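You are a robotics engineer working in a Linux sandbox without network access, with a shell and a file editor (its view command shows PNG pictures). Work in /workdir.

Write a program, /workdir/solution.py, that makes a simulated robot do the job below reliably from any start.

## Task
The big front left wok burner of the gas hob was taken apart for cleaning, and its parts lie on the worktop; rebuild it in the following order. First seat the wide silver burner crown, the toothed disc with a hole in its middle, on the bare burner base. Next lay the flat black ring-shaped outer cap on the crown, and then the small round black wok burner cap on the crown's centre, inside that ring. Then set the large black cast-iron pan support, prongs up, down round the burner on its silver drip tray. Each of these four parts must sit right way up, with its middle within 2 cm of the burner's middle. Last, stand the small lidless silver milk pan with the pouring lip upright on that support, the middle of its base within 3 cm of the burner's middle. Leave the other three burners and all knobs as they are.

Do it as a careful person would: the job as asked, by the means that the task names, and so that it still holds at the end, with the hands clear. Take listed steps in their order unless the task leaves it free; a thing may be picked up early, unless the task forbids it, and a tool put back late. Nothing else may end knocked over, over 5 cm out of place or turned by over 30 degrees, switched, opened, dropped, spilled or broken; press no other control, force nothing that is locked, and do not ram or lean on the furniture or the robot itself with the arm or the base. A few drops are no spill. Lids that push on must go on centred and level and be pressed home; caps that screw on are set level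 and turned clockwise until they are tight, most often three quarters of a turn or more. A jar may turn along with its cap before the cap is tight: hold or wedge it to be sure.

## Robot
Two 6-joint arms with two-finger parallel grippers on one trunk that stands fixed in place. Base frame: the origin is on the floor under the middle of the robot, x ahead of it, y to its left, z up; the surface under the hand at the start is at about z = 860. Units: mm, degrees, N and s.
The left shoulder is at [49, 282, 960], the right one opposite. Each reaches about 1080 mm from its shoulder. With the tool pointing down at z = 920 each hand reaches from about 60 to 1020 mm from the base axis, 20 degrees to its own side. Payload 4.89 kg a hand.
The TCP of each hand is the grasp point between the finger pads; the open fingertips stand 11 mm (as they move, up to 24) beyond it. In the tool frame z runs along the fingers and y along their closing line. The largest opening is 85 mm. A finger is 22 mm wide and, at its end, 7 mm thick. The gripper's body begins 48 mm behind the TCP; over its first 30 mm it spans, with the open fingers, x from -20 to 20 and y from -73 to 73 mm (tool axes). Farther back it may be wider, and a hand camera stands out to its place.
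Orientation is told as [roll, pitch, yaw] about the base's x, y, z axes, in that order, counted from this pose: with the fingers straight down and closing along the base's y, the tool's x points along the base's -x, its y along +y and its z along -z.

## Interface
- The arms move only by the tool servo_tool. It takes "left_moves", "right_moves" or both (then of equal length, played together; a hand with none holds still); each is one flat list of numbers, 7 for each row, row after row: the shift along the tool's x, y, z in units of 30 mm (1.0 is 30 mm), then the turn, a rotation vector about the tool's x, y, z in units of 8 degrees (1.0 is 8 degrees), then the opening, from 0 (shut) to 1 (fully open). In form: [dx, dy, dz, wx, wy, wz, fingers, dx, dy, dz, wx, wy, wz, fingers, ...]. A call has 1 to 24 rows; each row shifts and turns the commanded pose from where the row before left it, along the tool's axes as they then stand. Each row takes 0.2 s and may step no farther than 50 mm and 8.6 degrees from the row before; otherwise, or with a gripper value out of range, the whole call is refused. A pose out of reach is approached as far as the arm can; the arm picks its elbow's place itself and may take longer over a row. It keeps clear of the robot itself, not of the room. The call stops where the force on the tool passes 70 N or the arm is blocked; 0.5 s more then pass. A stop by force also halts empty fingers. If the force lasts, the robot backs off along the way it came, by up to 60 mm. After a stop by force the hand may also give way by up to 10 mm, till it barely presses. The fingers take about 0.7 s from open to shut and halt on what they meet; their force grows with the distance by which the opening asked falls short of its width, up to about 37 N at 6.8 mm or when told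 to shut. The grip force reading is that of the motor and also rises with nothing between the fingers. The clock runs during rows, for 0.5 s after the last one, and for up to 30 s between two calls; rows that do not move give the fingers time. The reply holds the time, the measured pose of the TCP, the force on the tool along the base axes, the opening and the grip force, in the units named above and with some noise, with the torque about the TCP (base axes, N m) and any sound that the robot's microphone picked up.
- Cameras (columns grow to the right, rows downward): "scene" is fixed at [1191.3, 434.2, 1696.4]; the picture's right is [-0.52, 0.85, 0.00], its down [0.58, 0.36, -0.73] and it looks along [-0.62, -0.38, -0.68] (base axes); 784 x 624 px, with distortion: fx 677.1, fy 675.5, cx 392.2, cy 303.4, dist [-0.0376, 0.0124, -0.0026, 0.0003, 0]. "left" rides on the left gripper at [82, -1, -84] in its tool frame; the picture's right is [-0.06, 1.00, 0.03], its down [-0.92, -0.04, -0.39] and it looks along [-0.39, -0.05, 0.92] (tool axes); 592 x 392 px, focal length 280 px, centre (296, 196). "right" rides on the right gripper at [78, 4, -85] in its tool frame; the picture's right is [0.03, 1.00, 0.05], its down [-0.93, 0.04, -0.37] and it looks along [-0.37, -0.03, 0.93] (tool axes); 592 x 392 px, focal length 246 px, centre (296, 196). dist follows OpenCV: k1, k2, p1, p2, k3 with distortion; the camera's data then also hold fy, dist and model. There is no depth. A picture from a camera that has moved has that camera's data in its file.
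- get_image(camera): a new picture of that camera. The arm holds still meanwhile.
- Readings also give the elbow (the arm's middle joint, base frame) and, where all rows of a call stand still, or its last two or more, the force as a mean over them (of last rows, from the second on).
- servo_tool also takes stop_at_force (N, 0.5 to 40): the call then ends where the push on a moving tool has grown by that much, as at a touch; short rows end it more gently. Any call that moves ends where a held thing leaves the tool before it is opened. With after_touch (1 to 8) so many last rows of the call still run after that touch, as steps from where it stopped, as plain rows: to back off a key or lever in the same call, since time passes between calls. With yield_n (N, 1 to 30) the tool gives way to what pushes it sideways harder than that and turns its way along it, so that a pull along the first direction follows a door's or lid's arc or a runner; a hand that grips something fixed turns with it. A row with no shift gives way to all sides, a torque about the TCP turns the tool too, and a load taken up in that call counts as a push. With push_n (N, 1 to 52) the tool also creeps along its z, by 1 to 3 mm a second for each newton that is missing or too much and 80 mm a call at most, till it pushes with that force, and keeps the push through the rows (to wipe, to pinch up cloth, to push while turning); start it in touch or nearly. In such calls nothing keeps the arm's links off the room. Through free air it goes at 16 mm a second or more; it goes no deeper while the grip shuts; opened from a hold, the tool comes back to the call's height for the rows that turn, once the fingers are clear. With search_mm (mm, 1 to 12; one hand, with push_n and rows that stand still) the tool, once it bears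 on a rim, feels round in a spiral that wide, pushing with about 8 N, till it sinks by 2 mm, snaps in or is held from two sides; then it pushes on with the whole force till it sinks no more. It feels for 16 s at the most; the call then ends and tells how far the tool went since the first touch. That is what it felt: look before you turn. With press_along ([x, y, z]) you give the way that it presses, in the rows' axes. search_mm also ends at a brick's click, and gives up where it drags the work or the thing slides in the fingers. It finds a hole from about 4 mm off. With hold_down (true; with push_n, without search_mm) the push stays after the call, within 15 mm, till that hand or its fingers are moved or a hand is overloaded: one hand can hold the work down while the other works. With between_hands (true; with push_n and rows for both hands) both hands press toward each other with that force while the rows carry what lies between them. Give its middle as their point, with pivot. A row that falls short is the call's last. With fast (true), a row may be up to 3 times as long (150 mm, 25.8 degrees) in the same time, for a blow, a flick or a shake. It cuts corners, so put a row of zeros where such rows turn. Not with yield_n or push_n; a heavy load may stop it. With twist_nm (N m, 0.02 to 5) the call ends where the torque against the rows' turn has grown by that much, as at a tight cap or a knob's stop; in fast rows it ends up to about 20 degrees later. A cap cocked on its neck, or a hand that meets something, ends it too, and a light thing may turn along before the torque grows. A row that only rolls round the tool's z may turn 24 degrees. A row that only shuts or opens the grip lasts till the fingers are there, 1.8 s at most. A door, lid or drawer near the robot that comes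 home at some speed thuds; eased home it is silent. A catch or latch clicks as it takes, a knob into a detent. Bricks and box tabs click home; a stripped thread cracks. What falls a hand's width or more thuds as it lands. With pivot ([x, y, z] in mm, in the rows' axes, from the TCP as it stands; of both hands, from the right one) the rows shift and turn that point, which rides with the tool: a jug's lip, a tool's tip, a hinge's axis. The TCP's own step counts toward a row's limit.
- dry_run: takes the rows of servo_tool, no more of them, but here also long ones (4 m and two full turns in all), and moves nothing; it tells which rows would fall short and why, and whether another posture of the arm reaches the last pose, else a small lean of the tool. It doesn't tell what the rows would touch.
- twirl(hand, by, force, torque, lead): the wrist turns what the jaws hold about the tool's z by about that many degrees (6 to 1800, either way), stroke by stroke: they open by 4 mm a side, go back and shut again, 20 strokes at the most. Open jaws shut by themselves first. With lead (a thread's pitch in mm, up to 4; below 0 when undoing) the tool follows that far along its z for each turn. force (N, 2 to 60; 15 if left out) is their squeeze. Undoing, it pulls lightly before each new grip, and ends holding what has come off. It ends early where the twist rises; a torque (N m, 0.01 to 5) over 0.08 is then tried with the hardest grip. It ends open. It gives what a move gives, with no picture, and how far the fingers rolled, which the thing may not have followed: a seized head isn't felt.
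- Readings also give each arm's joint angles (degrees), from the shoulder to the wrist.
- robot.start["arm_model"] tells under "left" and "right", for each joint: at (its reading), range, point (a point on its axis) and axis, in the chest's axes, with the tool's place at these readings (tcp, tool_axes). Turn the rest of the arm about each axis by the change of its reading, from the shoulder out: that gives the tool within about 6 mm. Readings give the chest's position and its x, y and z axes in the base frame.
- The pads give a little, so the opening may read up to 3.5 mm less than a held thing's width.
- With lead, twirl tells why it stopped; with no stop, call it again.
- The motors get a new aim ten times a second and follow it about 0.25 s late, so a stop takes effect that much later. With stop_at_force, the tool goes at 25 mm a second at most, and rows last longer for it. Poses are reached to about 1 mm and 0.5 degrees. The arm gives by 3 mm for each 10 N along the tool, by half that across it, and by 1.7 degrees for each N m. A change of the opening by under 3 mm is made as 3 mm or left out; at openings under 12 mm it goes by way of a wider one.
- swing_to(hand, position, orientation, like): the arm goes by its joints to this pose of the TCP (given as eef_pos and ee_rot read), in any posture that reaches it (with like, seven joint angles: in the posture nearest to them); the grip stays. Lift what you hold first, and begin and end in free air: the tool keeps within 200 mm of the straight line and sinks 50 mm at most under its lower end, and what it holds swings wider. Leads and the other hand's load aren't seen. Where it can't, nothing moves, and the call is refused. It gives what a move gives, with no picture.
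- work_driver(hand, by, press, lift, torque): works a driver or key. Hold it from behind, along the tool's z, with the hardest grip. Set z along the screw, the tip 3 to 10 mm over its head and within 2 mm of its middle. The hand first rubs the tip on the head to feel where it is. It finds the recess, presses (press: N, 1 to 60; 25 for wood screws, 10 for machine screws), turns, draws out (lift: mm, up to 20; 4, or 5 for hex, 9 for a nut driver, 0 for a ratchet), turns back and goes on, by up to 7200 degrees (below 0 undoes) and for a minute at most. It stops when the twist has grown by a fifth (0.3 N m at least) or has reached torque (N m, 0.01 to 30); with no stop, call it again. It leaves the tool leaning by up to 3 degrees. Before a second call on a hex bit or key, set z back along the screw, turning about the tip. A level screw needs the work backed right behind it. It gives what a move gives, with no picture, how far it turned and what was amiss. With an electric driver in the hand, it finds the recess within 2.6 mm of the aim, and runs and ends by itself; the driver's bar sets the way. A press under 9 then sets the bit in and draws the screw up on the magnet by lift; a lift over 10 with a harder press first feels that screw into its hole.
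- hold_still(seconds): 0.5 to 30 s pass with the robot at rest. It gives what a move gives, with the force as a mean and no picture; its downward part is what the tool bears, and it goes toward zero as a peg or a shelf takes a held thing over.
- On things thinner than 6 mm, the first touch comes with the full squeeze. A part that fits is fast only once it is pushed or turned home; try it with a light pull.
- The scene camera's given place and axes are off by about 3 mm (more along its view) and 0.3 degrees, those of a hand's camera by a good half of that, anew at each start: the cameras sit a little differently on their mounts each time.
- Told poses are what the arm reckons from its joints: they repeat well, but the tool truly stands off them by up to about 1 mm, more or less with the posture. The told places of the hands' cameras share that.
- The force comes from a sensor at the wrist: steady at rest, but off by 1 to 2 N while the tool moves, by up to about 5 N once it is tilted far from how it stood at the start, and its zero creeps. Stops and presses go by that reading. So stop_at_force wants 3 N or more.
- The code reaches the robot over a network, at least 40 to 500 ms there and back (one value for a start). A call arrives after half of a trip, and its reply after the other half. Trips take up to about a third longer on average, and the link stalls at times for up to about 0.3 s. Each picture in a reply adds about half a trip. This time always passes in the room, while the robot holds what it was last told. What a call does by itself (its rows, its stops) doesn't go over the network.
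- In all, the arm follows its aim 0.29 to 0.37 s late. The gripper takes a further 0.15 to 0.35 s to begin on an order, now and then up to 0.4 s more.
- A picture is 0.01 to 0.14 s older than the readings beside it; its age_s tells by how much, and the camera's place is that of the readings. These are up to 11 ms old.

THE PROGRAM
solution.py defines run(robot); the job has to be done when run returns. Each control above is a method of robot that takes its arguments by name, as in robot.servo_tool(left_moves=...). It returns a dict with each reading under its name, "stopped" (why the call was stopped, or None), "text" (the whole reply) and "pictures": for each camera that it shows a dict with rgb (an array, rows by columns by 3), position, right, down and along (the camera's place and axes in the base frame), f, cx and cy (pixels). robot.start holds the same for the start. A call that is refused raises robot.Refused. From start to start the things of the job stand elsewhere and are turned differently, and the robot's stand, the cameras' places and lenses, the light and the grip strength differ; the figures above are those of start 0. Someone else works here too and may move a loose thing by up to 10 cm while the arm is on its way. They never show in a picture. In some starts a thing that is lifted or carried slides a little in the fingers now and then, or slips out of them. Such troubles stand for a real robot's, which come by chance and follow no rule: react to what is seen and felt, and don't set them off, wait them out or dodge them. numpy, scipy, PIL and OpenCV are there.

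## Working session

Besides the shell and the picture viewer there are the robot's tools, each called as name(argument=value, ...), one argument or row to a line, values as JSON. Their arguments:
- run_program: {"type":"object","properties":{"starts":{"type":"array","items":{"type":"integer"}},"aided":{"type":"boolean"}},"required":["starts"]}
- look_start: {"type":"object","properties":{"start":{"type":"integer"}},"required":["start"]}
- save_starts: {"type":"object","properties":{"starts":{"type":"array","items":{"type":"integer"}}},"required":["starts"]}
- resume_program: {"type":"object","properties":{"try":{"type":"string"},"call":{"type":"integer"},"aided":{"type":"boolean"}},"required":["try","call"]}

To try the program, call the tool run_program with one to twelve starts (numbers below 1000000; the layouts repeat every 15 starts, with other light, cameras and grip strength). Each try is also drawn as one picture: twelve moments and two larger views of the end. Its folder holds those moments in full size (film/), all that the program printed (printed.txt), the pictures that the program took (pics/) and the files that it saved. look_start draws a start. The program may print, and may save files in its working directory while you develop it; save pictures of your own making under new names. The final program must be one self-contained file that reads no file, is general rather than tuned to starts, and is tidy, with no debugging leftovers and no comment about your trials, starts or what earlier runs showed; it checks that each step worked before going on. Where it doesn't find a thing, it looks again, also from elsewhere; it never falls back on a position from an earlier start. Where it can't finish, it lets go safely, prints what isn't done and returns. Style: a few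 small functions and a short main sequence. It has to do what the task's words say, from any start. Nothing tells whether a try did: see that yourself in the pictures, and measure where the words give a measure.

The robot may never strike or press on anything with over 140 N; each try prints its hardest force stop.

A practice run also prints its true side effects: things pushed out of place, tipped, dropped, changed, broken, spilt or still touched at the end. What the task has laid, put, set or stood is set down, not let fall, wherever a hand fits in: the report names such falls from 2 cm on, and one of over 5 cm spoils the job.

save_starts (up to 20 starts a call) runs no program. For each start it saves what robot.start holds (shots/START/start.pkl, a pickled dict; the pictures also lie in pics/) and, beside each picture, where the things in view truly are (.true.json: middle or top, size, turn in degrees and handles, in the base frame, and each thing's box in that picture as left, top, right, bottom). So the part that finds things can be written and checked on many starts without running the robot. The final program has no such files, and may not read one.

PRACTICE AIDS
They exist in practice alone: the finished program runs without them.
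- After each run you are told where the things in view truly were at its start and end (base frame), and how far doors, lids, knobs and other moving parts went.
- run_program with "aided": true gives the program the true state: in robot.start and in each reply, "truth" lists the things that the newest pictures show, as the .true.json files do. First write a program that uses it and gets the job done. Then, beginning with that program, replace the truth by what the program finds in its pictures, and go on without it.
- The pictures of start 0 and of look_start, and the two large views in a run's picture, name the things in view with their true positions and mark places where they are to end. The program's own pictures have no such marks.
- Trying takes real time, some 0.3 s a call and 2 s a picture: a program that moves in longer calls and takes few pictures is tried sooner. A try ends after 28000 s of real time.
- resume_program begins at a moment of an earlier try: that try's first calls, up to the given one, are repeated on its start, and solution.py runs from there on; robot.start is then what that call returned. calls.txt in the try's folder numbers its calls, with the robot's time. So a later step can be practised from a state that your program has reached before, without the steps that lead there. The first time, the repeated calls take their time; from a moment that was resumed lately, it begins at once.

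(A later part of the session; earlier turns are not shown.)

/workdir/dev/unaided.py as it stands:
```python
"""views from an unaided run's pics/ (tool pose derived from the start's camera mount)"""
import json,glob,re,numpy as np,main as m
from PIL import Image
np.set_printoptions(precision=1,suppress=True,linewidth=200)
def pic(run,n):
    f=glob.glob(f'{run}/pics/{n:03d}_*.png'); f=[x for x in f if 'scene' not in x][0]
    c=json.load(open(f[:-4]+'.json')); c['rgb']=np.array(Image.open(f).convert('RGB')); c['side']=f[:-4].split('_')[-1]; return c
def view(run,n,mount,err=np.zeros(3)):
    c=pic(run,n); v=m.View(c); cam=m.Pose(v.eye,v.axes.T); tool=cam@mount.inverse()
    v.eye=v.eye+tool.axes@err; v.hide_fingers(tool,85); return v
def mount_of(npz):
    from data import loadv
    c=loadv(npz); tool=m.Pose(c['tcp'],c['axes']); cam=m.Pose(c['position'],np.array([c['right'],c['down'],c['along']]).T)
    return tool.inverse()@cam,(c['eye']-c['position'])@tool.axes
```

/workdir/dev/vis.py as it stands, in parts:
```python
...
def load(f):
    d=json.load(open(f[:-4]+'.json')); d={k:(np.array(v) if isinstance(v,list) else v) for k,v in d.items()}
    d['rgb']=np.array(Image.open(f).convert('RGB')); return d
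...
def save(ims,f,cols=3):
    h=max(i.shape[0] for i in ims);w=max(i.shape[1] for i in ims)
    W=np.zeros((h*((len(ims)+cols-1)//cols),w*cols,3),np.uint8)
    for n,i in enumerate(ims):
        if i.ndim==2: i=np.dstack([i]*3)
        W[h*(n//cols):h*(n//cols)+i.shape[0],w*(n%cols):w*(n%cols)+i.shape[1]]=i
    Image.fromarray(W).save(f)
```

```bash
cd /workdir/runs && for d in 0*/; do [ -f $d/log.txt ] || continue; t=$(grep -c "take True" $d/log.txt); s=$(grep -c "left the tool" $d/log.txt); n=$(grep "take True" $d/log.txt | head -1 | awk '{print $7}'); sl=$(cd ../dev; python dig.py ${d%/} | grep -o "slid" | wc -l); [ $t -gt 0 ] && echo -n "${d%/}:$s/$t(N$n,sl$sl) "; done; echo; grep -h "left the tool" */log.txt | sed -E 's/the held thing.*\[ *([-0-9.]+ +[-0-9.]+ +[0-9.]+) *\] F.*gap/\1 gap/' | awk '{printf "%s; ", $0}' | sed 's/  */ /g; s/stop //g; s/ hand//g'
```

```text
008_start0:0/5(N36.2,sl2) 008_start7:2/7(N46.6,sl1) 010_start21:0/5(N42.0,sl1) 010_start23:1/6(N37.1,sl2) 010_start24:0/6(N84.5,sl0) 010_start25:3/8(N70.8,sl1) 010_start26:0/5(N60.6,sl0) 010_start27:0/5(N30.0,sl1) 010_start28:0/5(N46.1,sl1) 010_start29:0/5(N21.6,sl0) 010_start31:0/5(N60.9,sl0) 010_start32:1/6(N36.0,sl1) 011_start33:0/5(N78.8,sl0) 011_start34:0/5(N66.7,sl0) 011_start35:0/6(N42.5,sl1) 011_start37:2/7(N71.9,sl1) 011_start39:0/5(N57.4,sl0) 011_start40:1/7(N87.0,sl4) 011_start42:0/5(N48.1,sl1) 011_start45:3/7(N42.2,sl4) 016_start11:0/12(N69.9,sl0) 016_start13:0/13(N90.6,sl0) 016_start14:1/17(N39.3,sl1) 016_start3:0/8(N79.9,sl1) 016_start4:5/11(N55.1,sl1) 016_start9:6/17(N25.3,sl3) 017_start1:2/15(N88.2,sl3) 017_start11:0/12(N69.8,sl0) 017_start12:0/13(N27.5,sl1) 017_start4:3/10(N57.4,sl0) 017_start9:1/6(N25.9,sl1) 019_start9:2/3(N25.5,sl0) 020_start28:1/6(N46.3,sl0) 024_start26:0/2(N58.6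,sl0) 024_start39:1/6(N57.5,sl2) 025_start26:0/5(N60.1,sl1) 026_start1:3/11(N93.5,sl2) 026_start12:0/12(N27.7,sl0) 026_start6:0/13(N33.2,sl1) 026_start9:3/10(N25.8,sl3) 027_start50:1/7(N29.6,sl1) 027_start51:0/5(N27.7,sl1) 027_start52:0/5(N78.3,sl0) 027_start53:0/5(N25.6,sl0) 029_start64:6/12(N95.0,sl2) 031_start72:3/9(N93.7,sl3) 031_start73:0/5(N48.2,sl0) 031_start74:0/5(N64.5,sl1) 031_start76:0/5(N65.7,sl0) 031_start85:0/5(N54.5,sl0) 
 STOP stopped in row 4 (left): the held thing left the tool; the comman; STOP stopped in row 5 (left): the held thing left the tool; the comman; STOP stopped in row 4 (right): the held thing left the tool; the comma; STOP stopped in row 7 (right): the held thing left the tool; the comma; STOP stopped in row 6 (left): the held thing left the tool; the comman; STOP stopped in row 6 (left): the held thing left the tool; the comman; STOP stopped in row 10 (left): the held thing left the tool; the comma; STOP stopped in row 7 (right): the held thing left the tool; the comma; STOP stopped in row 6 (right): the held thing left the tool; the comma; STOP stopped in row 5 (left): the held thing left the tool; the comman; 302 row 4 (right): 655. -367.4 1064.2 gap 0.0; 358 row 6 (right): 642.8 -310.7 1064.2 gap 0.0; 253 row 2 (left): 880.4 130. 1008.6 gap 41.2; 307 row 7 (left): 702.8 305.2 1051.8 gap 46.1; 436 row 4 (right): 611.6 -463.6 1073.8 gap 0.0; 500 row 4 (right): 622.4 -515.5 1011.8 gap 0.0; 278 row 8 (left): 532.4 251.9 1038.9 gap 5.2; 344 row 4 (right): 668.6 -463.4 1005.4 gap 0.0; 375 row 8 (right): 650. -257.1 1064.1 gap 0.0; 496 row 5 (right): 605.5 -557.8 1021.5 gap 0.0; 246 row 5 (left): 412.4 -235.2 973.4 gap 30.4; 303 row 10 (left): 873.5 65.9 983.5 gap 38.4; 391 row 12 (right): 577.1 -175.7 1069.6 gap 0.0; 244 row 4 (left): 611.9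 -90.3 907.7 gap 0.0; 338 row 3 (left): 624.6 -23.2 914.8 gap 0.0; 669 row 6 (left): 476.1 489.8 1042.4 gap 0.0; 63 row 7 (left): 499.8 223.5 1017. gap 26.4; 146 row 7 (left): 542.5 186.9 1018.4 gap 16.3; 254 row 5 (left): 584.4 55.8 987.7 gap 0.0; 606 row 9 (left): 829.1 259.7 999.8 gap 0.0; 908 row 6 (left): 508.7 -58.6 1009.1 gap 0.0; 208 row 7 (left): 736.9 167.3 1006.8 gap 0.0; 420 row 7 (left): 503. -351.8 998.5 gap 8.3; 529 row 6 (left): 516.1 499.7 1022.3 gap 0.0; 706 row 4 (left): 466.9 490.5 998.6 gap 31.7; 778 row 4 (right): 696.7 -519. 997.1 gap 0.0; 809 row 10 (right): 663.9 -241.4 1059.3 gap 0.0; 927 row 7 (left): 534.4 328.9 1058.2 gap 0.0; 955 row 7 (left): 552. 314.5 1058. gap 0.0; 289 row 7 (left): 545.3 -29.3 1012.1 gap 0.0; 466 row 1 (right): 512. -492.5 947.6 gap 0.0; 495 row 6 (right): 511.8 -482.1 1043.9 gap 0.0; 383 row 7 (left): 880.5 176.9 999. gap 0.0; 480 row 4 (right): 528.8 -335.7 1026.7 gap 0.0; 517 ght): 558.5 -235.2 1132. gap 23.9; 330 row 24 (right): 499.6 -274.7 911.1 gap 48.3; 316 row 11 (right): 378.3 -560. 1228.7 gap 48.3; 323 row 5 (right): 500.9 -276.2 1026. gap 6.7; 261 row 1 (left): 559.1 -0.1 1151. gap 0.0; 188 row 7 (left): 746.1 250.1 1024.6 gap 0.0; 668 row 1 (left): 935.5 500.9 915.8 gap 0.0; 772 row 15 (left): 614.4 200.3 1012.3 gap 48.5; 292 row 5 (left): 500. -354.2 892.3 gap 48.9; 377 row 11 (left): 571.1 307.3 1035.7 gap 46.8; 544 row 4 (left): 695.9 362. 1056.2 gap 0.0; 73 row 7 (left): 557.4 143.5 1023.4 gap 25.2; 64 row 7 (left): 500.3 222.9 1017.1 gap 25.2; 90 row 7 (left): 485.2 224.7 1016.9 gap 25.2; 296 row 5 (left): 505.2 429.6 1012.9 gap 45.2; 373 row 5 (right): 511.9 -494.6 1021.8 gap 13.3; 402 row 6 (right): 504.4 -505.8 1034.3 gap 12.7; 438 row 12 (right): 835.4 113.8 1057. gap 12.7; 123 row 5 (left): 612.9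 -59.9 972.7 gap 12.8; 247 row 12 (left): 934.2 166.5 991.8 gap 48.1; 308 row 1 (left): 916.3 36. 943.4 gap 57.1; # notes (dev only)
```

```bash
cd /workdir/dev && cat >> unaided.py <<'E'
def listing(run):
    g=[l.split() for l in open(run+'/calls.txt') if 'get_image' in l]
    fs=[f for f in sorted(glob.glob(run+'/pics/*.json')) if '/000_' not in f]
    return [(int(f.split('/')[-1][:3]),int(c[0]),float(c[1]),f.split('_')[-1][0],json.load(open(f))['position']) for f,c in zip(fs,g)]
E
python - <<'E'
from unaided import *
R='/workdir/runs/032_start97'
print(' '.join('p%d=c%d@%d'%x[:3] for x in listing(R) if x[4][2]<1260 and x[0]<620))
ims=[]
for n in (205,214,254,274,310,330,338,349,356,398,405,416,425,445,515,521,557,563,602,609):
    a=pic(R,n)['rgb'].copy(); import cv2; a=cv2.resize(a,(370,245),interpolation=cv2.INTER_AREA); cv2.putText(a,str(n),(5,20),0,0.7,(255,255,0),2); ims.append(a)
Image.fromarray(np.vstack([np.hstack(ims[i:i+4]) for i in range(0,20,4)])).save('/tmp/o.png')
E
```

```text
p23=c18@29 p25=c20@31 p28=c22@37 p30=c24@39 p34=c27@50 p40=c32@58 p47=c37@67 p57=c45@80 p59=c47@82 p63=c50@92 p66=c52@93 p72=c56@104 p83=c65@124 p85=c67@126 p107=c85@159 p109=c87@160 p113=c90@169 p115=c92@171 p119=c95@181 p126=c101@191 p135=c109@208 p137=c111@210 p156=c128@237 p158=c130@239 p161=c132@243 p163=c134@244 p166=c137@255 p173=c143@265 p179=c148@274 p188=c156@287 p190=c158@289 p193=c161@298 p195=c163@299 p200=c167@310 p205=c172@319 p214=c180@336 p216=c182@338 p236=c200@368 p238=c202@370 p241=c205@378 p244=c207@380 p248=c211@394 p254=c216@403 p274=c234@449 p276=c236@450 p294=c253@476 p296=c255@478 p298=c257@481 p300=c259@482 p305=c263@498 p310=c268@507 p330=c286@554 p338=c294@566 p340=c296@568 p343=c299@574 p349=c304@583 p356=c311@593 p358=c313@595 p361=c316@600 p366=c321@610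 p372=c326@619 p382=c336@644 p384=c338@645 p388=c341@653 p390=c343@655 p393=c346@661 p398=c351@670 p405=c357@684 p407=c359@685 p411=c363@696 p416=c368@705 p425=c376@720 p427=c378@721 p445=c396@751 p447=c398@753 p451=c401@761 p456=c406@770 p461=c411@780 p472=c421@805 p474=c423@806 p477=c426@814 p479=c428@816 p482=c431@822 p487=c436@831 p492=c441@842 p501=c449@854 p503=c451@855 p505=c453@860 p507=c455@861 p510=c458@866 p515=c463@875 p521=c469@884 p523=c471@886 p542=c489@916 p544=c491@917 p546=c493@921 p548=c495@923 p551=c498@930 p557=c503@939 p563=c509@947 p565=c511@949 p568=c514@953 p573=c519@963 p578=c524@972 p587=c532@987 p589=c534@989 p592=c537@998 p594=c539@1000 p597=c542@1005 p602=c547@1015 p609=c554@1029 p611=c556@1031
```

View /tmp/o.png

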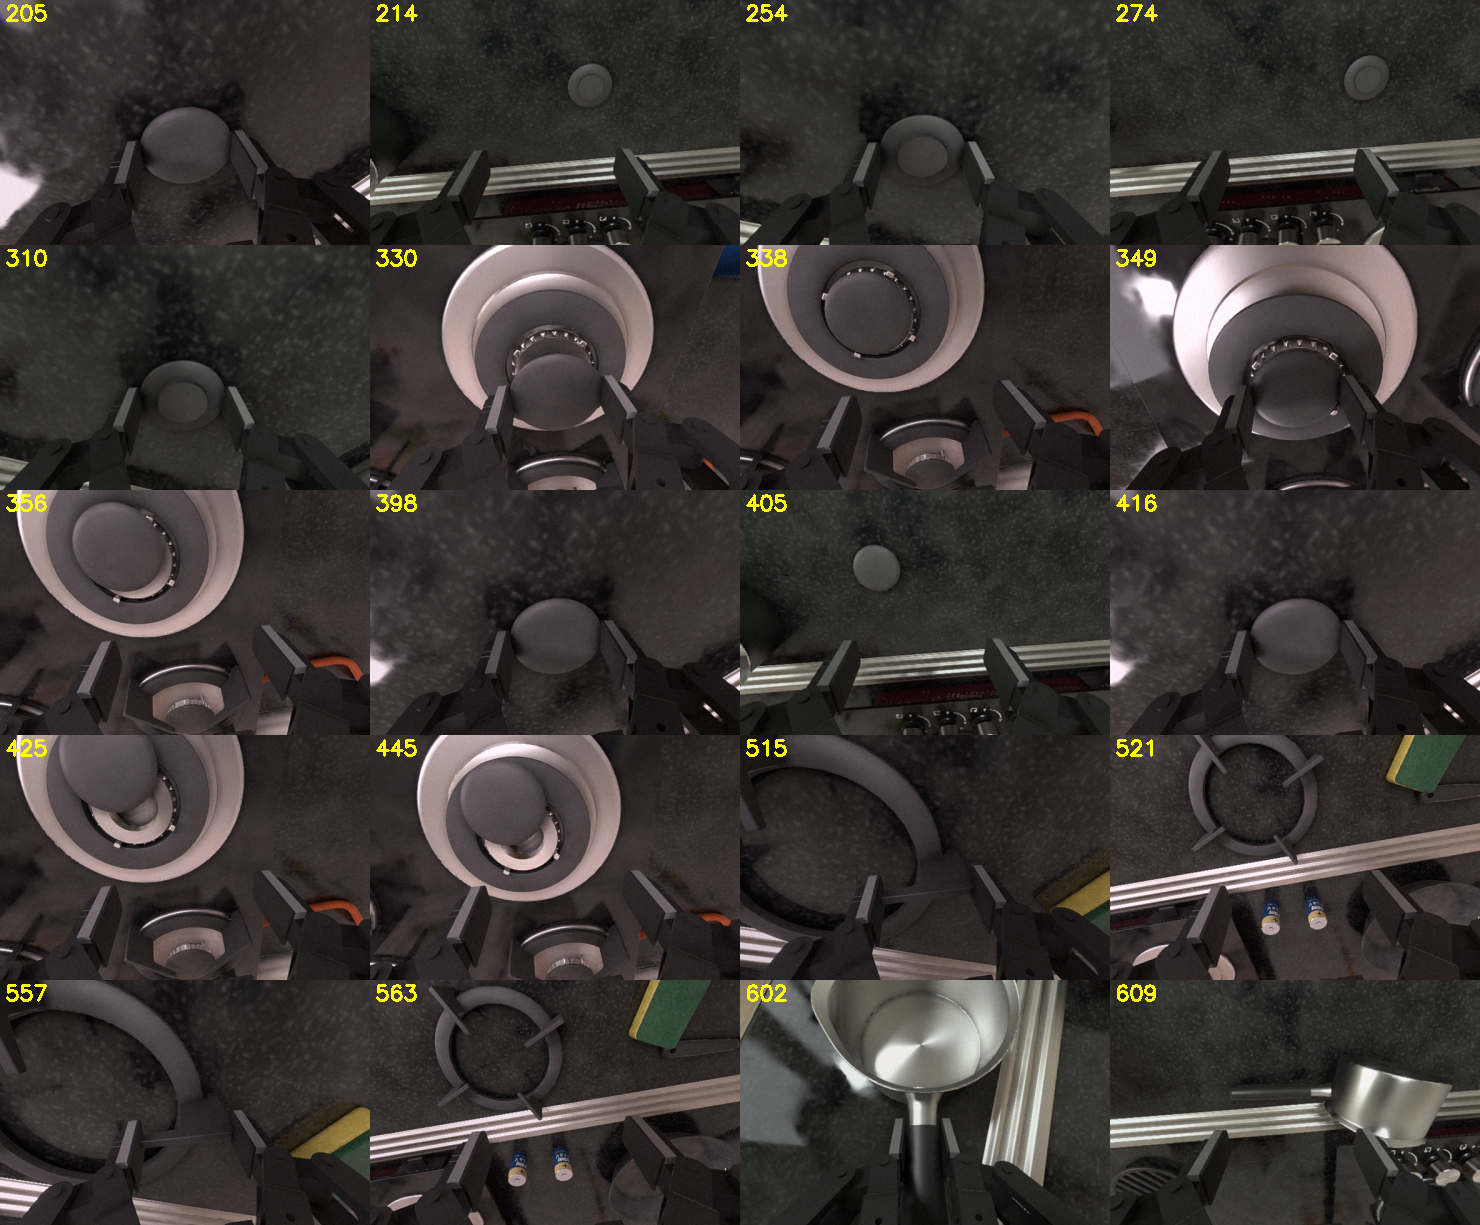

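```bash
cd /workdir && printf 'def run(robot):\n    robot.hold_still(seconds=1)\n' > solution.py; sed -n '172,180p;463,469p;503,509p;547,554p' runs/032_start97/calls.txt | tr '\n' ';'
```

```text
172 319.5 s get_image;173 321.4 s servo_tool;174 323.5 s servo_tool;175 325.5 s servo_tool;176 327.2 s servo_tool;177 328.6 s servo_tool;178 332.5 s servo_tool;179 336.3 s servo_tool;180 336.4 s get_image;463 875.6 s get_image;464 877.6 s servo_tool;465 879.9 s servo_tool;466 881.7 s servo_tool;467 883.0 s servo_tool;468 884.8 s servo_tool;469 884.9 s get_image;503 939.3 s get_image;504 941.2 s servo_tool;505 942.7 s servo_tool;506 944.4 s servo_tool;507 945.8 s servo_tool;508 947.5 s servo_tool;509 947.6 s get_image;547 1015.1 s get_image;548 1016.9 s servo_tool;549 1019.5 s servo_tool;550 1021.9 s servo_tool;551 1023.7 s servo_tool;552 1025.0 s servo_tool;553 1029.2 s servo_tool;554 1029.2 s get_image;
```

resume_program(
  try="032_start97",
  call=534,
)

```text
start 97: the program ran to its end; ended at 991 s after 1 calls; force stops 0; side effects: cap wok was dropped, not set down; support wok was dropped, not set down; picture: runs/033_start97/film.png
truly, at the start (base frame, mm): wok burner crown middle [480.0, 138.0, 870.0], turned 126.0 degrees; wok burner base top [867.0, 243.0, 926.0], turned -85.0 degrees; ring-shaped outer burner cap middle [495.0, -23.0, 858.0], turned -68.0 degrees; wok burner head top [480.0, 138.0, 875.0], turned 126.0 degrees; wok burner cap middle [553.0, -149.0, 860.0], turned 149.0 degrees; large pan support middle [560.0, 404.0, 884.0], turned 164.0 degrees; wok burner drip tray top [867.0, 243.0, 914.0], turned -85.0 degrees; milk pan middle [654.0, -437.0, 905.0], turned -70.0 degrees; wok burner top [560.0, 404.0, 912.0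], turned 165.0 degrees; battery middle [765.0, 428.0, 886.0], turned -128.0 degrees; battery middle [765.0, 517.0, 886.0], turned -102.0 degrees; battery drawer middle [780.0, 248.0, 872.0], slid to 0.0 (shut 0.0, open 82.0); back right burner knob middle [801.0, -47.0, 935.0], turned to 0.0 degrees (shut 0.0, open 180.0); small burner knob middle [806.0, -108.0, 935.0], turned to 0.0 degrees (shut 0.0, open 180.0); back left burner knob middle [796.0, 13.0, 935.0], turned to 0.0 degrees (shut 0.0, open 180.0); back right burner knob top middle [801.0, -47.0, 922.0], slid to -0.0 (shut 0.0, open 3.0)
truly, at the end (base frame, mm): wok burner crown middle [867.0, 242.0, 940.0], turned 143.0 degrees; wok burner base top [867.0, 243.0, 926.0], turned -85.0 degrees; ring-shaped outer burner cap middle [866.0, 242.0, 945.0], turned -38.0 degrees; wok burner head top [867.0, 242.0, 945.0], turned 143.0 degrees; wok burner cap middle [867.0, 241.0, 950.0], turned -75.0 degrees; large pan support middle [867.0, 243.0, 941.0], turned 145.0 degrees; wok burner drip tray top [867.0, 243.0, 914.0], turned -85.0 degrees; milk pan middle [654.0, -437.0, 905.0], turned -70.0 degrees; wok burner top [867.0, 243.0, 969.0], turned 146.0 degrees; wok burner knob middle [791.0, 74.0, 935.0], turned to 0.0 degrees (shut 0.0, open 180.0); wok burner knob top middle [791.0, 74.0, 922.0], slid to -0.0 (shut 0.0, open 3.0); back left burner knob middle [796.0, 13.0, 935.0], turned to 0.0 degrees (shut 0.0, open 180.0); back left burner knob top middle [796.0, 13.0, 922.0], slid to -0.0 (shut 0.0, open 3.0); small burner cap middle [926.0, -30.0, 939.0], turned -85.0 degrees; pan support middle [926.0, -30.0, 940.0], turned -86.0 degrees; small burner crown middle [926.0, -30.0, 932.0], turned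 -85.0 degrees
truly, parts that move: battery drawer slides from 0 (shut) to 82 (open) mm: 0 at the start, 0 to 0 on the way, 0 at the end; back right burner knob turns from 0 (shut) to 180 (open) degrees: 0 at the start, 0 to 0 on the way, 0 at the end; small burner knob turns from 0 (shut) to 180 (open) degrees: 0 at the start, 0 to 0 on the way, 0 at the end; back left burner knob turns from 0 (shut) to 180 (open) degrees: 0 at the start, 0 to 0 on the way, 0 at the end; back right burner knob top slides from 0 (shut) to 3 (open) mm: -0 at the start, -0 to -0 on the way, -0 at the end; small burner knob top slides from 0 (shut) to 3 (open) mm: -0 at the start, -0 to -0 on the way, -0 at the end; back left burner knob top slides from 0 (shut) to 3 (open) mm: -0 at the start, -0 to -0 on the way, -0 at the end; wok burner knob turns from 0 (shut) to 180 (open) degrees: 0 at the start, 0 to 0 on the way, 0 at the end
```

resume_program(
  try="032_start97",
  call=296,
)

```text
start 97: the program ran to its end; ended at 570 s after 1 calls; force stops 0; side effects: none; picture: runs/034_start97/film.png
truly, at the start (base frame, mm): wok burner crown middle [480.0, 138.0, 870.0], turned 126.0 degrees; wok burner base top [867.0, 243.0, 926.0], turned -85.0 degrees; ring-shaped outer burner cap middle [495.0, -23.0, 858.0], turned -68.0 degrees; wok burner head top [480.0, 138.0, 875.0], turned 126.0 degrees; wok burner cap middle [553.0, -149.0, 860.0], turned 149.0 degrees; large pan support middle [560.0, 404.0, 884.0], turned 164.0 degrees; wok burner drip tray top [867.0, 243.0, 914.0], turned -85.0 degrees; milk pan middle [654.0, -437.0, 905.0], turned -70.0 degrees; wok burner top [560.0, 404.0, 912.0], turned 165.0 degrees; battery middle [765.0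, 428.0, 886.0], turned -128.0 degrees; battery middle [765.0, 517.0, 886.0], turned -102.0 degrees; battery drawer middle [780.0, 248.0, 872.0], slid to 0.0 (shut 0.0, open 82.0); back right burner knob middle [801.0, -47.0, 935.0], turned to 0.0 degrees (shut 0.0, open 180.0); small burner knob middle [806.0, -108.0, 935.0], turned to 0.0 degrees (shut 0.0, open 180.0); back left burner knob middle [796.0, 13.0, 935.0], turned to 0.0 degrees (shut 0.0, open 180.0); back right burner knob top middle [801.0, -47.0, 922.0], slid to -0.0 (shut 0.0, open 3.0)
truly, at the end (base frame, mm): wok burner crown middle [867.0, 242.0, 940.0], turned 143.0 degrees; wok burner base top [867.0, 243.0, 926.0], turned -85.0 degrees; ring-shaped outer burner cap middle [866.0, 241.0, 945.0], turned -38.0 degrees; wok burner head top [867.0, 242.0, 945.0], turned 143.0 degrees; wok burner cap middle [866.0, 241.0, 953.0], turned 91.0 degrees; large pan support middle [560.0, 404.0, 884.0], turned 164.0 degrees; wok burner drip tray top [867.0, 243.0, 914.0], turned -85.0 degrees; milk pan middle [654.0, -437.0, 905.0], turned -70.0 degrees; wok burner top [560.0, 404.0, 912.0], turned 165.0 degrees; wok burner knob middle [791.0, 74.0, 935.0], turned to 0.0 degrees (shut 0.0, open 180.0); wok burner knob top middle [791.0, 74.0, 922.0], slid to -0.0 (shut 0.0, open 3.0); gas hob middle [1007.0, 92.0, 894.0], turned -85.0 degrees; burner cap middle [1104.0, 278.0, 939.0], turned -85.0 degrees; pan support middle [1104.0, 278.0, 940.0], turned -89.0 degrees; burner crown middle [1104.0, 278.0, 932.0], turned -85.0 degrees; back left burner knob middle [796.0, 13.0, 935.0], turned to 0.0 degrees (shut 0.0, open 180.0)
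truly, parts that move: battery drawer slides from 0 (shut) to 82 (open) mm: 0 at the start, 0 to 0 on the way, 0 at the end; back right burner knob turns from 0 (shut) to 180 (open) degrees: 0 at the start, 0 to 0 on the way, 0 at the end; small burner knob turns from 0 (shut) to 180 (open) degrees: 0 at the start, 0 to 0 on the way, 0 at the end; back left burner knob turns from 0 (shut) to 180 (open) degrees: 0 at the start, 0 to 0 on the way, 0 at the end; back right burner knob top slides from 0 (shut) to 3 (open) mm: -0 at the start, -0 to -0 on the way, -0 at the end; small burner knob top slides from 0 (shut) to 3 (open) mm: -0 at the start, -0 to -0 on the way, -0 at the end; back left burner knob top slides from 0 (shut) to 3 (open) mm: -0 at the start, -0 to -0 on the way, -0 at the end; wok burner knob turns from 0 (shut) to 180 (open) degrees: 0 at the start, 0 to 0 on the way, 0 at the end
```

resume_program(
  try="032_start97",
  call=359,
)

```text
start 97: the program ran to its end; ended at 680 s after 1 calls; force stops 1, the hardest at 70 N; side effects: cap wok was dropped, not set down; wok burner cap was let fall 10 cm into its place; picture: runs/035_start97/film.png
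truly, at the start (base frame, mm): wok burner crown middle [480.0, 138.0, 870.0], turned 126.0 degrees; wok burner base top [867.0, 243.0, 926.0], turned -85.0 degrees; ring-shaped outer burner cap middle [495.0, -23.0, 858.0], turned -68.0 degrees; wok burner head top [480.0, 138.0, 875.0], turned 126.0 degrees; wok burner cap middle [553.0, -149.0, 860.0], turned 149.0 degrees; large pan support middle [560.0, 404.0, 884.0], turned 164.0 degrees; wok burner drip tray top [867.0, 243.0, 914.0], turned -85.0 degrees; milk pan middle [654.0, -437.0, 905.0], turned -70.0 degrees; wok burner top [560.0, 404.0, 912.0], turned 165.0 degrees; battery middle [765.0, 428.0, 886.0], turned -128.0 degrees; battery middle [765.0, 517.0, 886.0], turned -102.0 degrees; battery drawer middle [780.0, 248.0, 872.0], slid to 0.0 (shut 0.0, open 82.0); back right burner knob middle [801.0, -47.0, 935.0], turned to 0.0 degrees (shut 0.0, open 180.0); small burner knob middle [806.0, -108.0, 935.0], turned to 0.0 degrees (shut 0.0, open 180.0); back left burner knob middle [796.0, 13.0, 935.0], turned to 0.0 degrees (shut 0.0, open 180.0); back right burner knob top middle [801.0, -47.0, 922.0], slid to -0.0 (shut 0.0, open 3.0)
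truly, at the end (base frame, mm): wok burner crown middle [868.0, 243.0, 940.0], turned 142.0 degrees; wok burner base top [867.0, 243.0, 926.0], turned -85.0 degrees; ring-shaped outer burner cap middle [867.0, 243.0, 945.0], turned -40.0 degrees; wok burner head top [868.0, 243.0, 945.0], turned 142.0 degrees; wok burner cap middle [867.0, 242.0, 950.0], turned -174.0 degrees; large pan support middle [560.0, 404.0, 884.0], turned 164.0 degrees; wok burner drip tray top [867.0, 243.0, 914.0], turned -85.0 degrees; milk pan middle [654.0, -437.0, 905.0], turned -70.0 degrees; wok burner top [560.0, 404.0, 912.0], turned 165.0 degrees; small burner knob middle [806.0, -108.0, 935.0], turned to 0.3 degrees (shut 0.0, open 180.0); small burner knob top middle [806.0, -108.0, 922.0], slid to -0.0 (shut 0.0, open 3.0); back right burner knob middle [801.0, -47.0, 935.0], turned to 0.0 degrees (shut 0.0, open 180.0); back right burner knob top middle [801.0, -47.0, 922.0], slid to -0.0 (shut 0.0, open 3.0); back left burner knob middle [796.0, 13.0, 935.0], turned to 0.8 degrees (shut 0.0, open 180.0); back left burner knob top middle [796.0, 13.0, 922.0], slid to -0.0 (shut 0.0, open 3.0); wok burner knob middle [791.0, 74.0, 935.0], turned to 0.0 degrees (shut 0.0, open 180.0)
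truly, parts that move: battery drawer slides from 0 (shut) to 82 (open) mm: 0 at the start, 0 to 0 on the way, 0 at the end; back right burner knob turns from 0 (shut) to 180 (open) degrees: 0 at the start, 0 to 0 on the way, 0 at the end; small burner knob turns from 0 (shut) to 180 (open) degrees: 0 at the start, 0 to 0.3 on the way, 0.3 at the end; back left burner knob turns from 0 (shut) to 180 (open) degrees: 0 at the start, 0 to 1.5 on the way, 0.8 at the end; back right burner knob top slides from 0 (shut) to 3 (open) mm: -0 at the start, -0 to 0.9 on the way, -0 at the end; wok burner knob turns from 0 (shut) to 180 (open) degrees: 0 at the start, 0 to 0 on the way, 0 at the end; wok burner knob top slides from 0 (shut) to 3 (open) mm: -0 at the start, -0 to -0 on the way, -0 at the end; back left burner knob top slides from 0 (shut) to 3 (open) mm: -0 at the start, -0 to 1 on the way, -0 at the end
```

resume_program(
  try="032_start97",
  call=471,
)

```text
start 97: the program ran to its end; ended at 873 s after 1 calls; force stops 0; side effects: cap wok was dropped, not set down; wok burner cap was let fall 10 cm into its place; picture: runs/036_start97/film.png
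truly, at the start (base frame, mm): wok burner crown middle [480.0, 138.0, 870.0], turned 126.0 degrees; wok burner base top [867.0, 243.0, 926.0], turned -85.0 degrees; ring-shaped outer burner cap middle [495.0, -23.0, 858.0], turned -68.0 degrees; wok burner head top [480.0, 138.0, 875.0], turned 126.0 degrees; wok burner cap middle [553.0, -149.0, 860.0], turned 149.0 degrees; large pan support middle [560.0, 404.0, 884.0], turned 164.0 degrees; wok burner drip tray top [867.0, 243.0, 914.0], turned -85.0 degrees; milk pan middle [654.0, -437.0, 905.0], turned -70.0 degrees; wok burner top [560.0, 404.0, 912.0], turned 165.0 degrees; battery middle [765.0, 428.0, 886.0], turned -128.0 degrees; battery middle [765.0, 517.0, 886.0], turned -102.0 degrees; battery drawer middle [780.0, 248.0, 872.0], slid to 0.0 (shut 0.0, open 82.0); back right burner knob middle [801.0, -47.0, 935.0], turned to 0.0 degrees (shut 0.0, open 180.0); small burner knob middle [806.0, -108.0, 935.0], turned to 0.0 degrees (shut 0.0, open 180.0); back left burner knob middle [796.0, 13.0, 935.0], turned to 0.0 degrees (shut 0.0, open 180.0); back right burner knob top middle [801.0, -47.0, 922.0], slid to -0.0 (shut 0.0, open 3.0)
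truly, at the end (base frame, mm): wok burner crown middle [868.0, 243.0, 940.0], turned 142.0 degrees; wok burner base top [867.0, 243.0, 926.0], turned -85.0 degrees; ring-shaped outer burner cap middle [867.0, 243.0, 945.0], turned -40.0 degrees; wok burner head top [868.0, 243.0, 945.0], turned 142.0 degrees; wok burner cap middle [867.0, 242.0, 950.0], turned -174.0 degrees; large pan support middle [560.0, 404.0, 884.0], turned 164.0 degrees; wok burner drip tray top [867.0, 243.0, 914.0], turned -85.0 degrees; milk pan middle [654.0, -437.0, 905.0], turned -70.0 degrees; wok burner top [560.0, 404.0, 912.0], turned 165.0 degrees; measuring jug middle [591.0, -749.0, 928.0], turned -119.0 degrees; battery drawer middle [780.0, 248.0, 872.0], slid to 0.0 (shut 0.0, open 82.0)
truly, parts that move: battery drawer slides from 0 (shut) to 82 (open) mm: 0 at the start, 0 to 0 on the way, 0 at the end; back right burner knob turns from 0 (shut) to 180 (open) degrees: 0 at the start, 0 to 0 on the way, -0 at the end; small burner knob turns from 0 (shut) to 180 (open) degrees: 0 at the start, 0 to 0.3 on the way, 0.2 at the end; back left burner knob turns from 0 (shut) to 180 (open) degrees: 0 at the start, 0 to 3.2 on the way, 1.9 at the end; back right burner knob top slides from 0 (shut) to 3 (open) mm: -0 at the start, -0 to 1.6 on the way, -0 at the end; small burner knob top slides from 0 (shut) to 3 (open) mm: -0 at the start, -0 to 1.9 on the way, -0 at the end; back left burner knob top slides from 0 (shut) to 3 (open) mm: -0 at the start, -0 to 0.4 on the way, -0 at the end; wok burner knob turns from 0 (shut) to 180 (open) degrees: 0 at the start, 0 to 0 on the way, 0 at the end
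```

```bash
cd /workdir && for r in 101,109 216,234 304,311 321,336 351,357 368,376 406,421 436,449 519,532; do sed -n ${r}p runs/032_start97/calls.txt | awk 'NR==1{t=$2; printf "%s: ", $1} NR>1{printf "%s%.1f ", ($4=="get_image"?"IMG":""), $2-t; t=$2} END{print ""}'; done; cd dev;  python - <<'E'
from unaided import *
import cv2
R='/workdir/runs/032_start97'
ims=[]
for n in (372,461,492,578,515,557):
    a=pic(R,n)['rgb'].copy(); cv2.putText(a,str(n),(5,20),0,0.7,(255,255,0),2); ims.append(a)
Image.fromarray(np.vstack([np.hstack(ims[i:i+2]) for i in range(0,6,2)])).save('/tmp/o.png')
E
```

```text
101: 2.0 2.1 1.5 1.7 1.5 3.6 4.3 IMG0.1 
216: 1.8 1.8 5.6 1.5 5.1 1.6 2.9 1.6 1.3 2.2 5.6 0.9 5.0 0.6 1.4 3.3 3.0 IMG0.1 
304: 1.9 1.2 1.5 1.8 1.3 2.4 IMG0.1 
321: 1.9 1.1 3.0 3.6 IMG0.0 1.3 5.6 1.3 3.0 1.3 1.8 1.5 5.0 3.7 IMG0.1 
351: 1.4 1.8 1.3 4.9 3.8 IMG0.1 
368: 1.9 2.2 3.3 2.9 1.8 1.3 1.6 IMG0.1 
406: 1.8 1.2 2.7 3.6 IMG0.1 1.2 5.6 1.3 3.3 1.4 1.7 1.6 4.9 3.8 IMG0.1 
436: 1.8 2.2 3.1 3.2 IMG0.0 1.3 1.6 3.5 1.3 1.8 1.4 1.3 IMG0.1 
519: 2.0 2.1 2.1 3.1 IMG0.1 1.4 3.7 3.8 1.7 1.8 1.3 1.4 IMG0.1 
```

View /tmp/o.png

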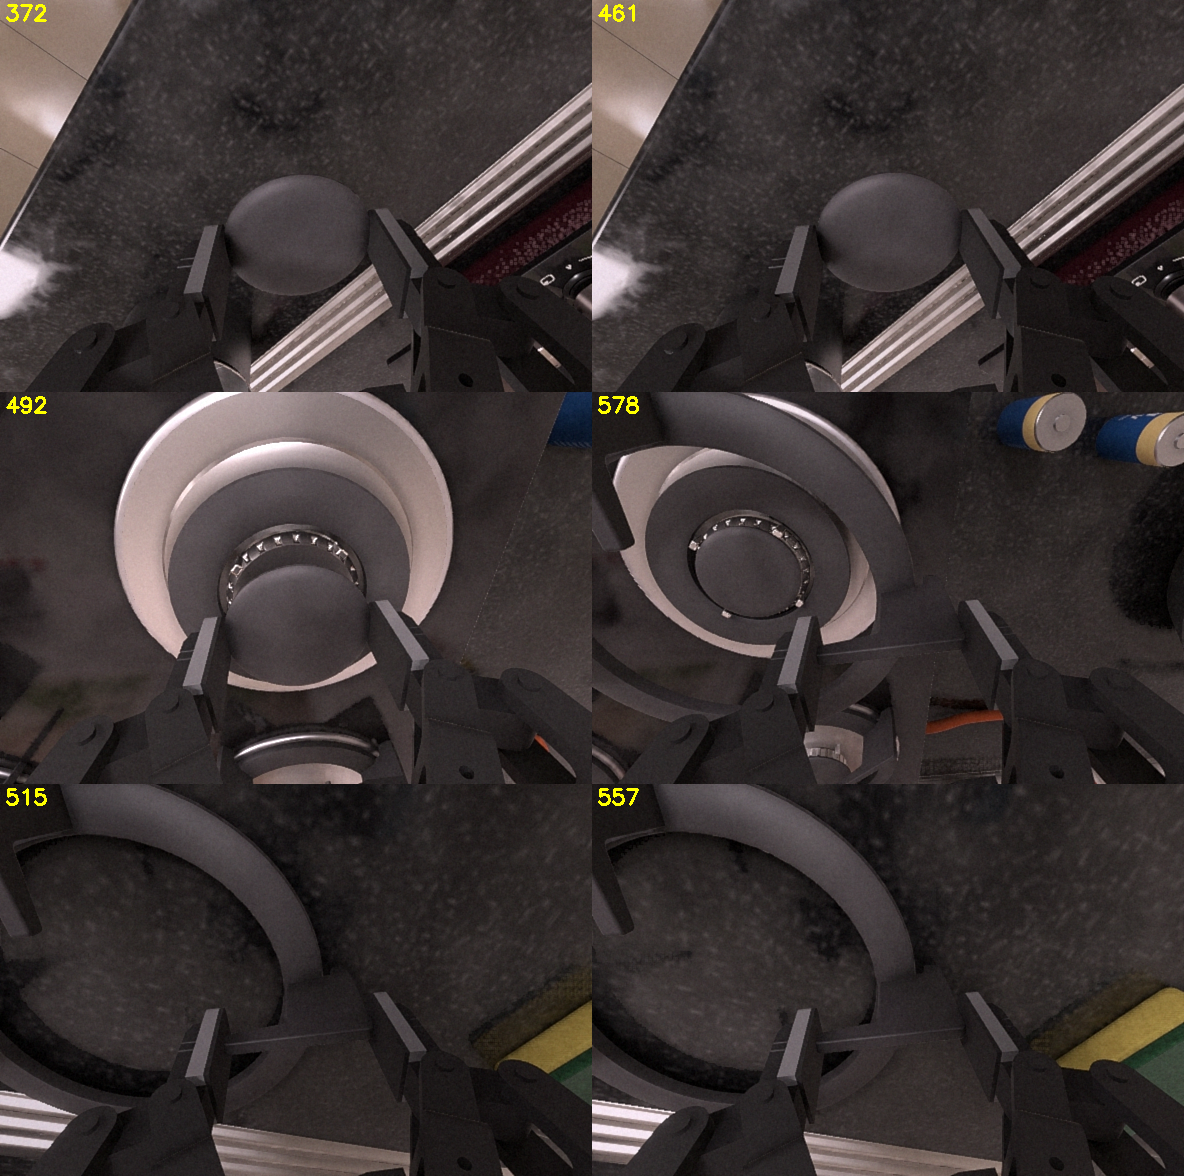

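```bash
cd /workdir && wc -l runs/03[3-6]*/calls.txt; tail -2 runs/033_start97/calls.txt;  tail -2 runs/035_start97/calls.txt; cd dev; python - <<'E'
from unaided import *
for R in ('028_start61','028_start62','028_start70','028_start71','032_start98'):
    L=listing('/workdir/runs/'+R); s=''
    for x in L[9:]:
        p=x[4]; s+=' S' if p[2]>1260 else ' %s%d,%d,%d'%(x[3],p[0]/10,p[1]/10,p[2]/10)
    print(R,s.replace(' S'*7,' SURVEY'),'\n')
E
```

```text
  535 runs/033_start97/calls.txt
  297 runs/034_start97/calls.txt
  360 runs/035_start97/calls.txt
  472 runs/036_start97/calls.txt
 1664 total
534 989.5 s get_image
535 991.2 s hold_still
359 678.6 s get_image
360 680.2 s hold_still
028_start61  l46,24,110 l46,13,110 l45,24,105 l46,24,110 l46,13,110 SURVEY l41,17,110 l41,6,110 l41,18,105 l41,18,97 l80,32,109 l83,32,110 l82,24,110 r43,2,109 r43,-8,109 l40,-1,104 l40,-1,97 l78,26,108 l83,31,110 l83,24,110 r46,-12,109 r46,-23,109 l46,-12,104 l46,-12,96 l80,30,108 l83,31,109 l82,25,109 l41,48,116 l41,34,116 l38,36,108 l38,36,100 l77,23,112 l78,35,121 l77,21,121 r59,-25,113 r59,-37,113 r67,-40,111 r67,-40,103 r82,19,116 l77,35,124 l76,22,124 

028_start62  l56,21,109 l56,10,109 l55,21,104 l56,21,109 l56,10,109 SURVEY l47,22,109 l47,11,109 l46,22,104 l46,22,96 l80,10,108 l82,17,108 l80,10,108 r46,-4,109 r46,-15,109 l42,-7,103 l42,-7,96 l82,17,108 l81,10,108 SURVEY l61,15,109 l61,5,109 l58,5,103 l58,5,95 l82,21,107 l82,17,108 l81,10,108 l79,19,112 l79,19,104 l83,5,107 l83,5,106 l83,5,106 l82,17,108 l81,10,108 r58,-17,109 r58,-28,109 l58,-16,103 l58,-16,96 l80,12,107 l82,17,108 l81,10,108 l41,44,115 l42,30,115 l38,37,107 l38,37,99 l79,6,111 l77,20,120 l74,7,119 r54,-42,113 r54,-55,113 r59,-57,110 r59,-57,103 r85,4,116 l76,20,122 l73,9,122 

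028_start70  l51,6,110 l51,-4,110 l49,7,103 l49,7,96 l80,6,107 l81,6,104 l82,10,108 l80,3,108 r52,-8,109 r52,-19,109 l52,-5,103 l52,-5,96 l81,9,107 l83,10,108 l82,3,108 r41,-26,109 r41,-37,109 l39,-25,102 l39,-25,94 r41,-26,109 r41,-37,109 SURVEY r53,-7,109 r53,-18,109 l50,-8,102 l49,-8,94 l80,6,106 l83,9,108 l81,3,108 l58,43,116 l58,29,116 l55,38,108 l55,38,101 l82,-1,112 l78,14,119 l74,1,119 r52,-39,113 r51,-51,114 r60,-54,111 r60,-54,103 r89,-3,117 l77,14,122 l74,2,122 

028_start71  l54,22,109 l54,11,109 l52,20,104 l52,20,96 l54,22,109 l54,11,109 l52,21,104 l52,21,96 l79,24,108 l79,25,105 l82,25,108 l82,17,108 r43,0,108 r43,-10,108 l45,3,103 l45,2,96 l79,25,107 l83,24,109 l82,17,108 r48,-18,108 r48,-30,108 l48,-19,103 l48,-18,95 r48,-19,108 r48,-30,108 SURVEY r55,-2,108 r56,-13,108 l55,-3,103 l55,-3,96 l80,20,107 l79,21,106 l80,21,106 l80,21,106 l83,24,108 l82,17,108 l80,20,112 l80,20,105 l79,20,107 l80,20,106 l80,20,106 l83,24,109 l82,17,108 l48,50,115 l48,36,115 l45,48,107 l45,48,99 l79,28,111 l78,28,120 l76,15,120 r51,-34,113 r51,-47,113 r54,-49,110 r55,-48,102 r83,12,116 l77,28,123 l75,15,123 

032_start98  l40,25,109 l40,14,110 l38,23,104 l38,23,97 l81,7,108 l81,17,109 l80,10,109 l55,5,110 l55,-5,109 l51,0,104 l51,0,96 l80,19,108 l81,17,108 l80,10,108 r58,-20,109 r59,-31,110 l58,-19,103 l58,-19,95 l80,9,107 l80,9,106 l80,9,106 l80,9,106 l80,9,106 l80,9,106 l80,10,106 l80,9,106 l80,9,106 l82,17,108 l81,10,108 l85,22,111 l85,22,104 l79,9,106 l79,10,105 l78,10,105 l79,10,105 l82,17,108 l81,10,108 l47,46,115 l46,33,115 l52,28,107 l52,28,100 l77,18,112 l76,21,120 l73,8,119 r48,-34,114 r48,-47,114 r58,-50,111 r58,-50,104 l75,21,122 l74,8,123 SURVEY r55,4,114 r54,-8,114 l76,20,120 l73,8,119 r65,-10,111 r65,-10,104 r86,4,119 l75,21,122 l74,9,123 
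```

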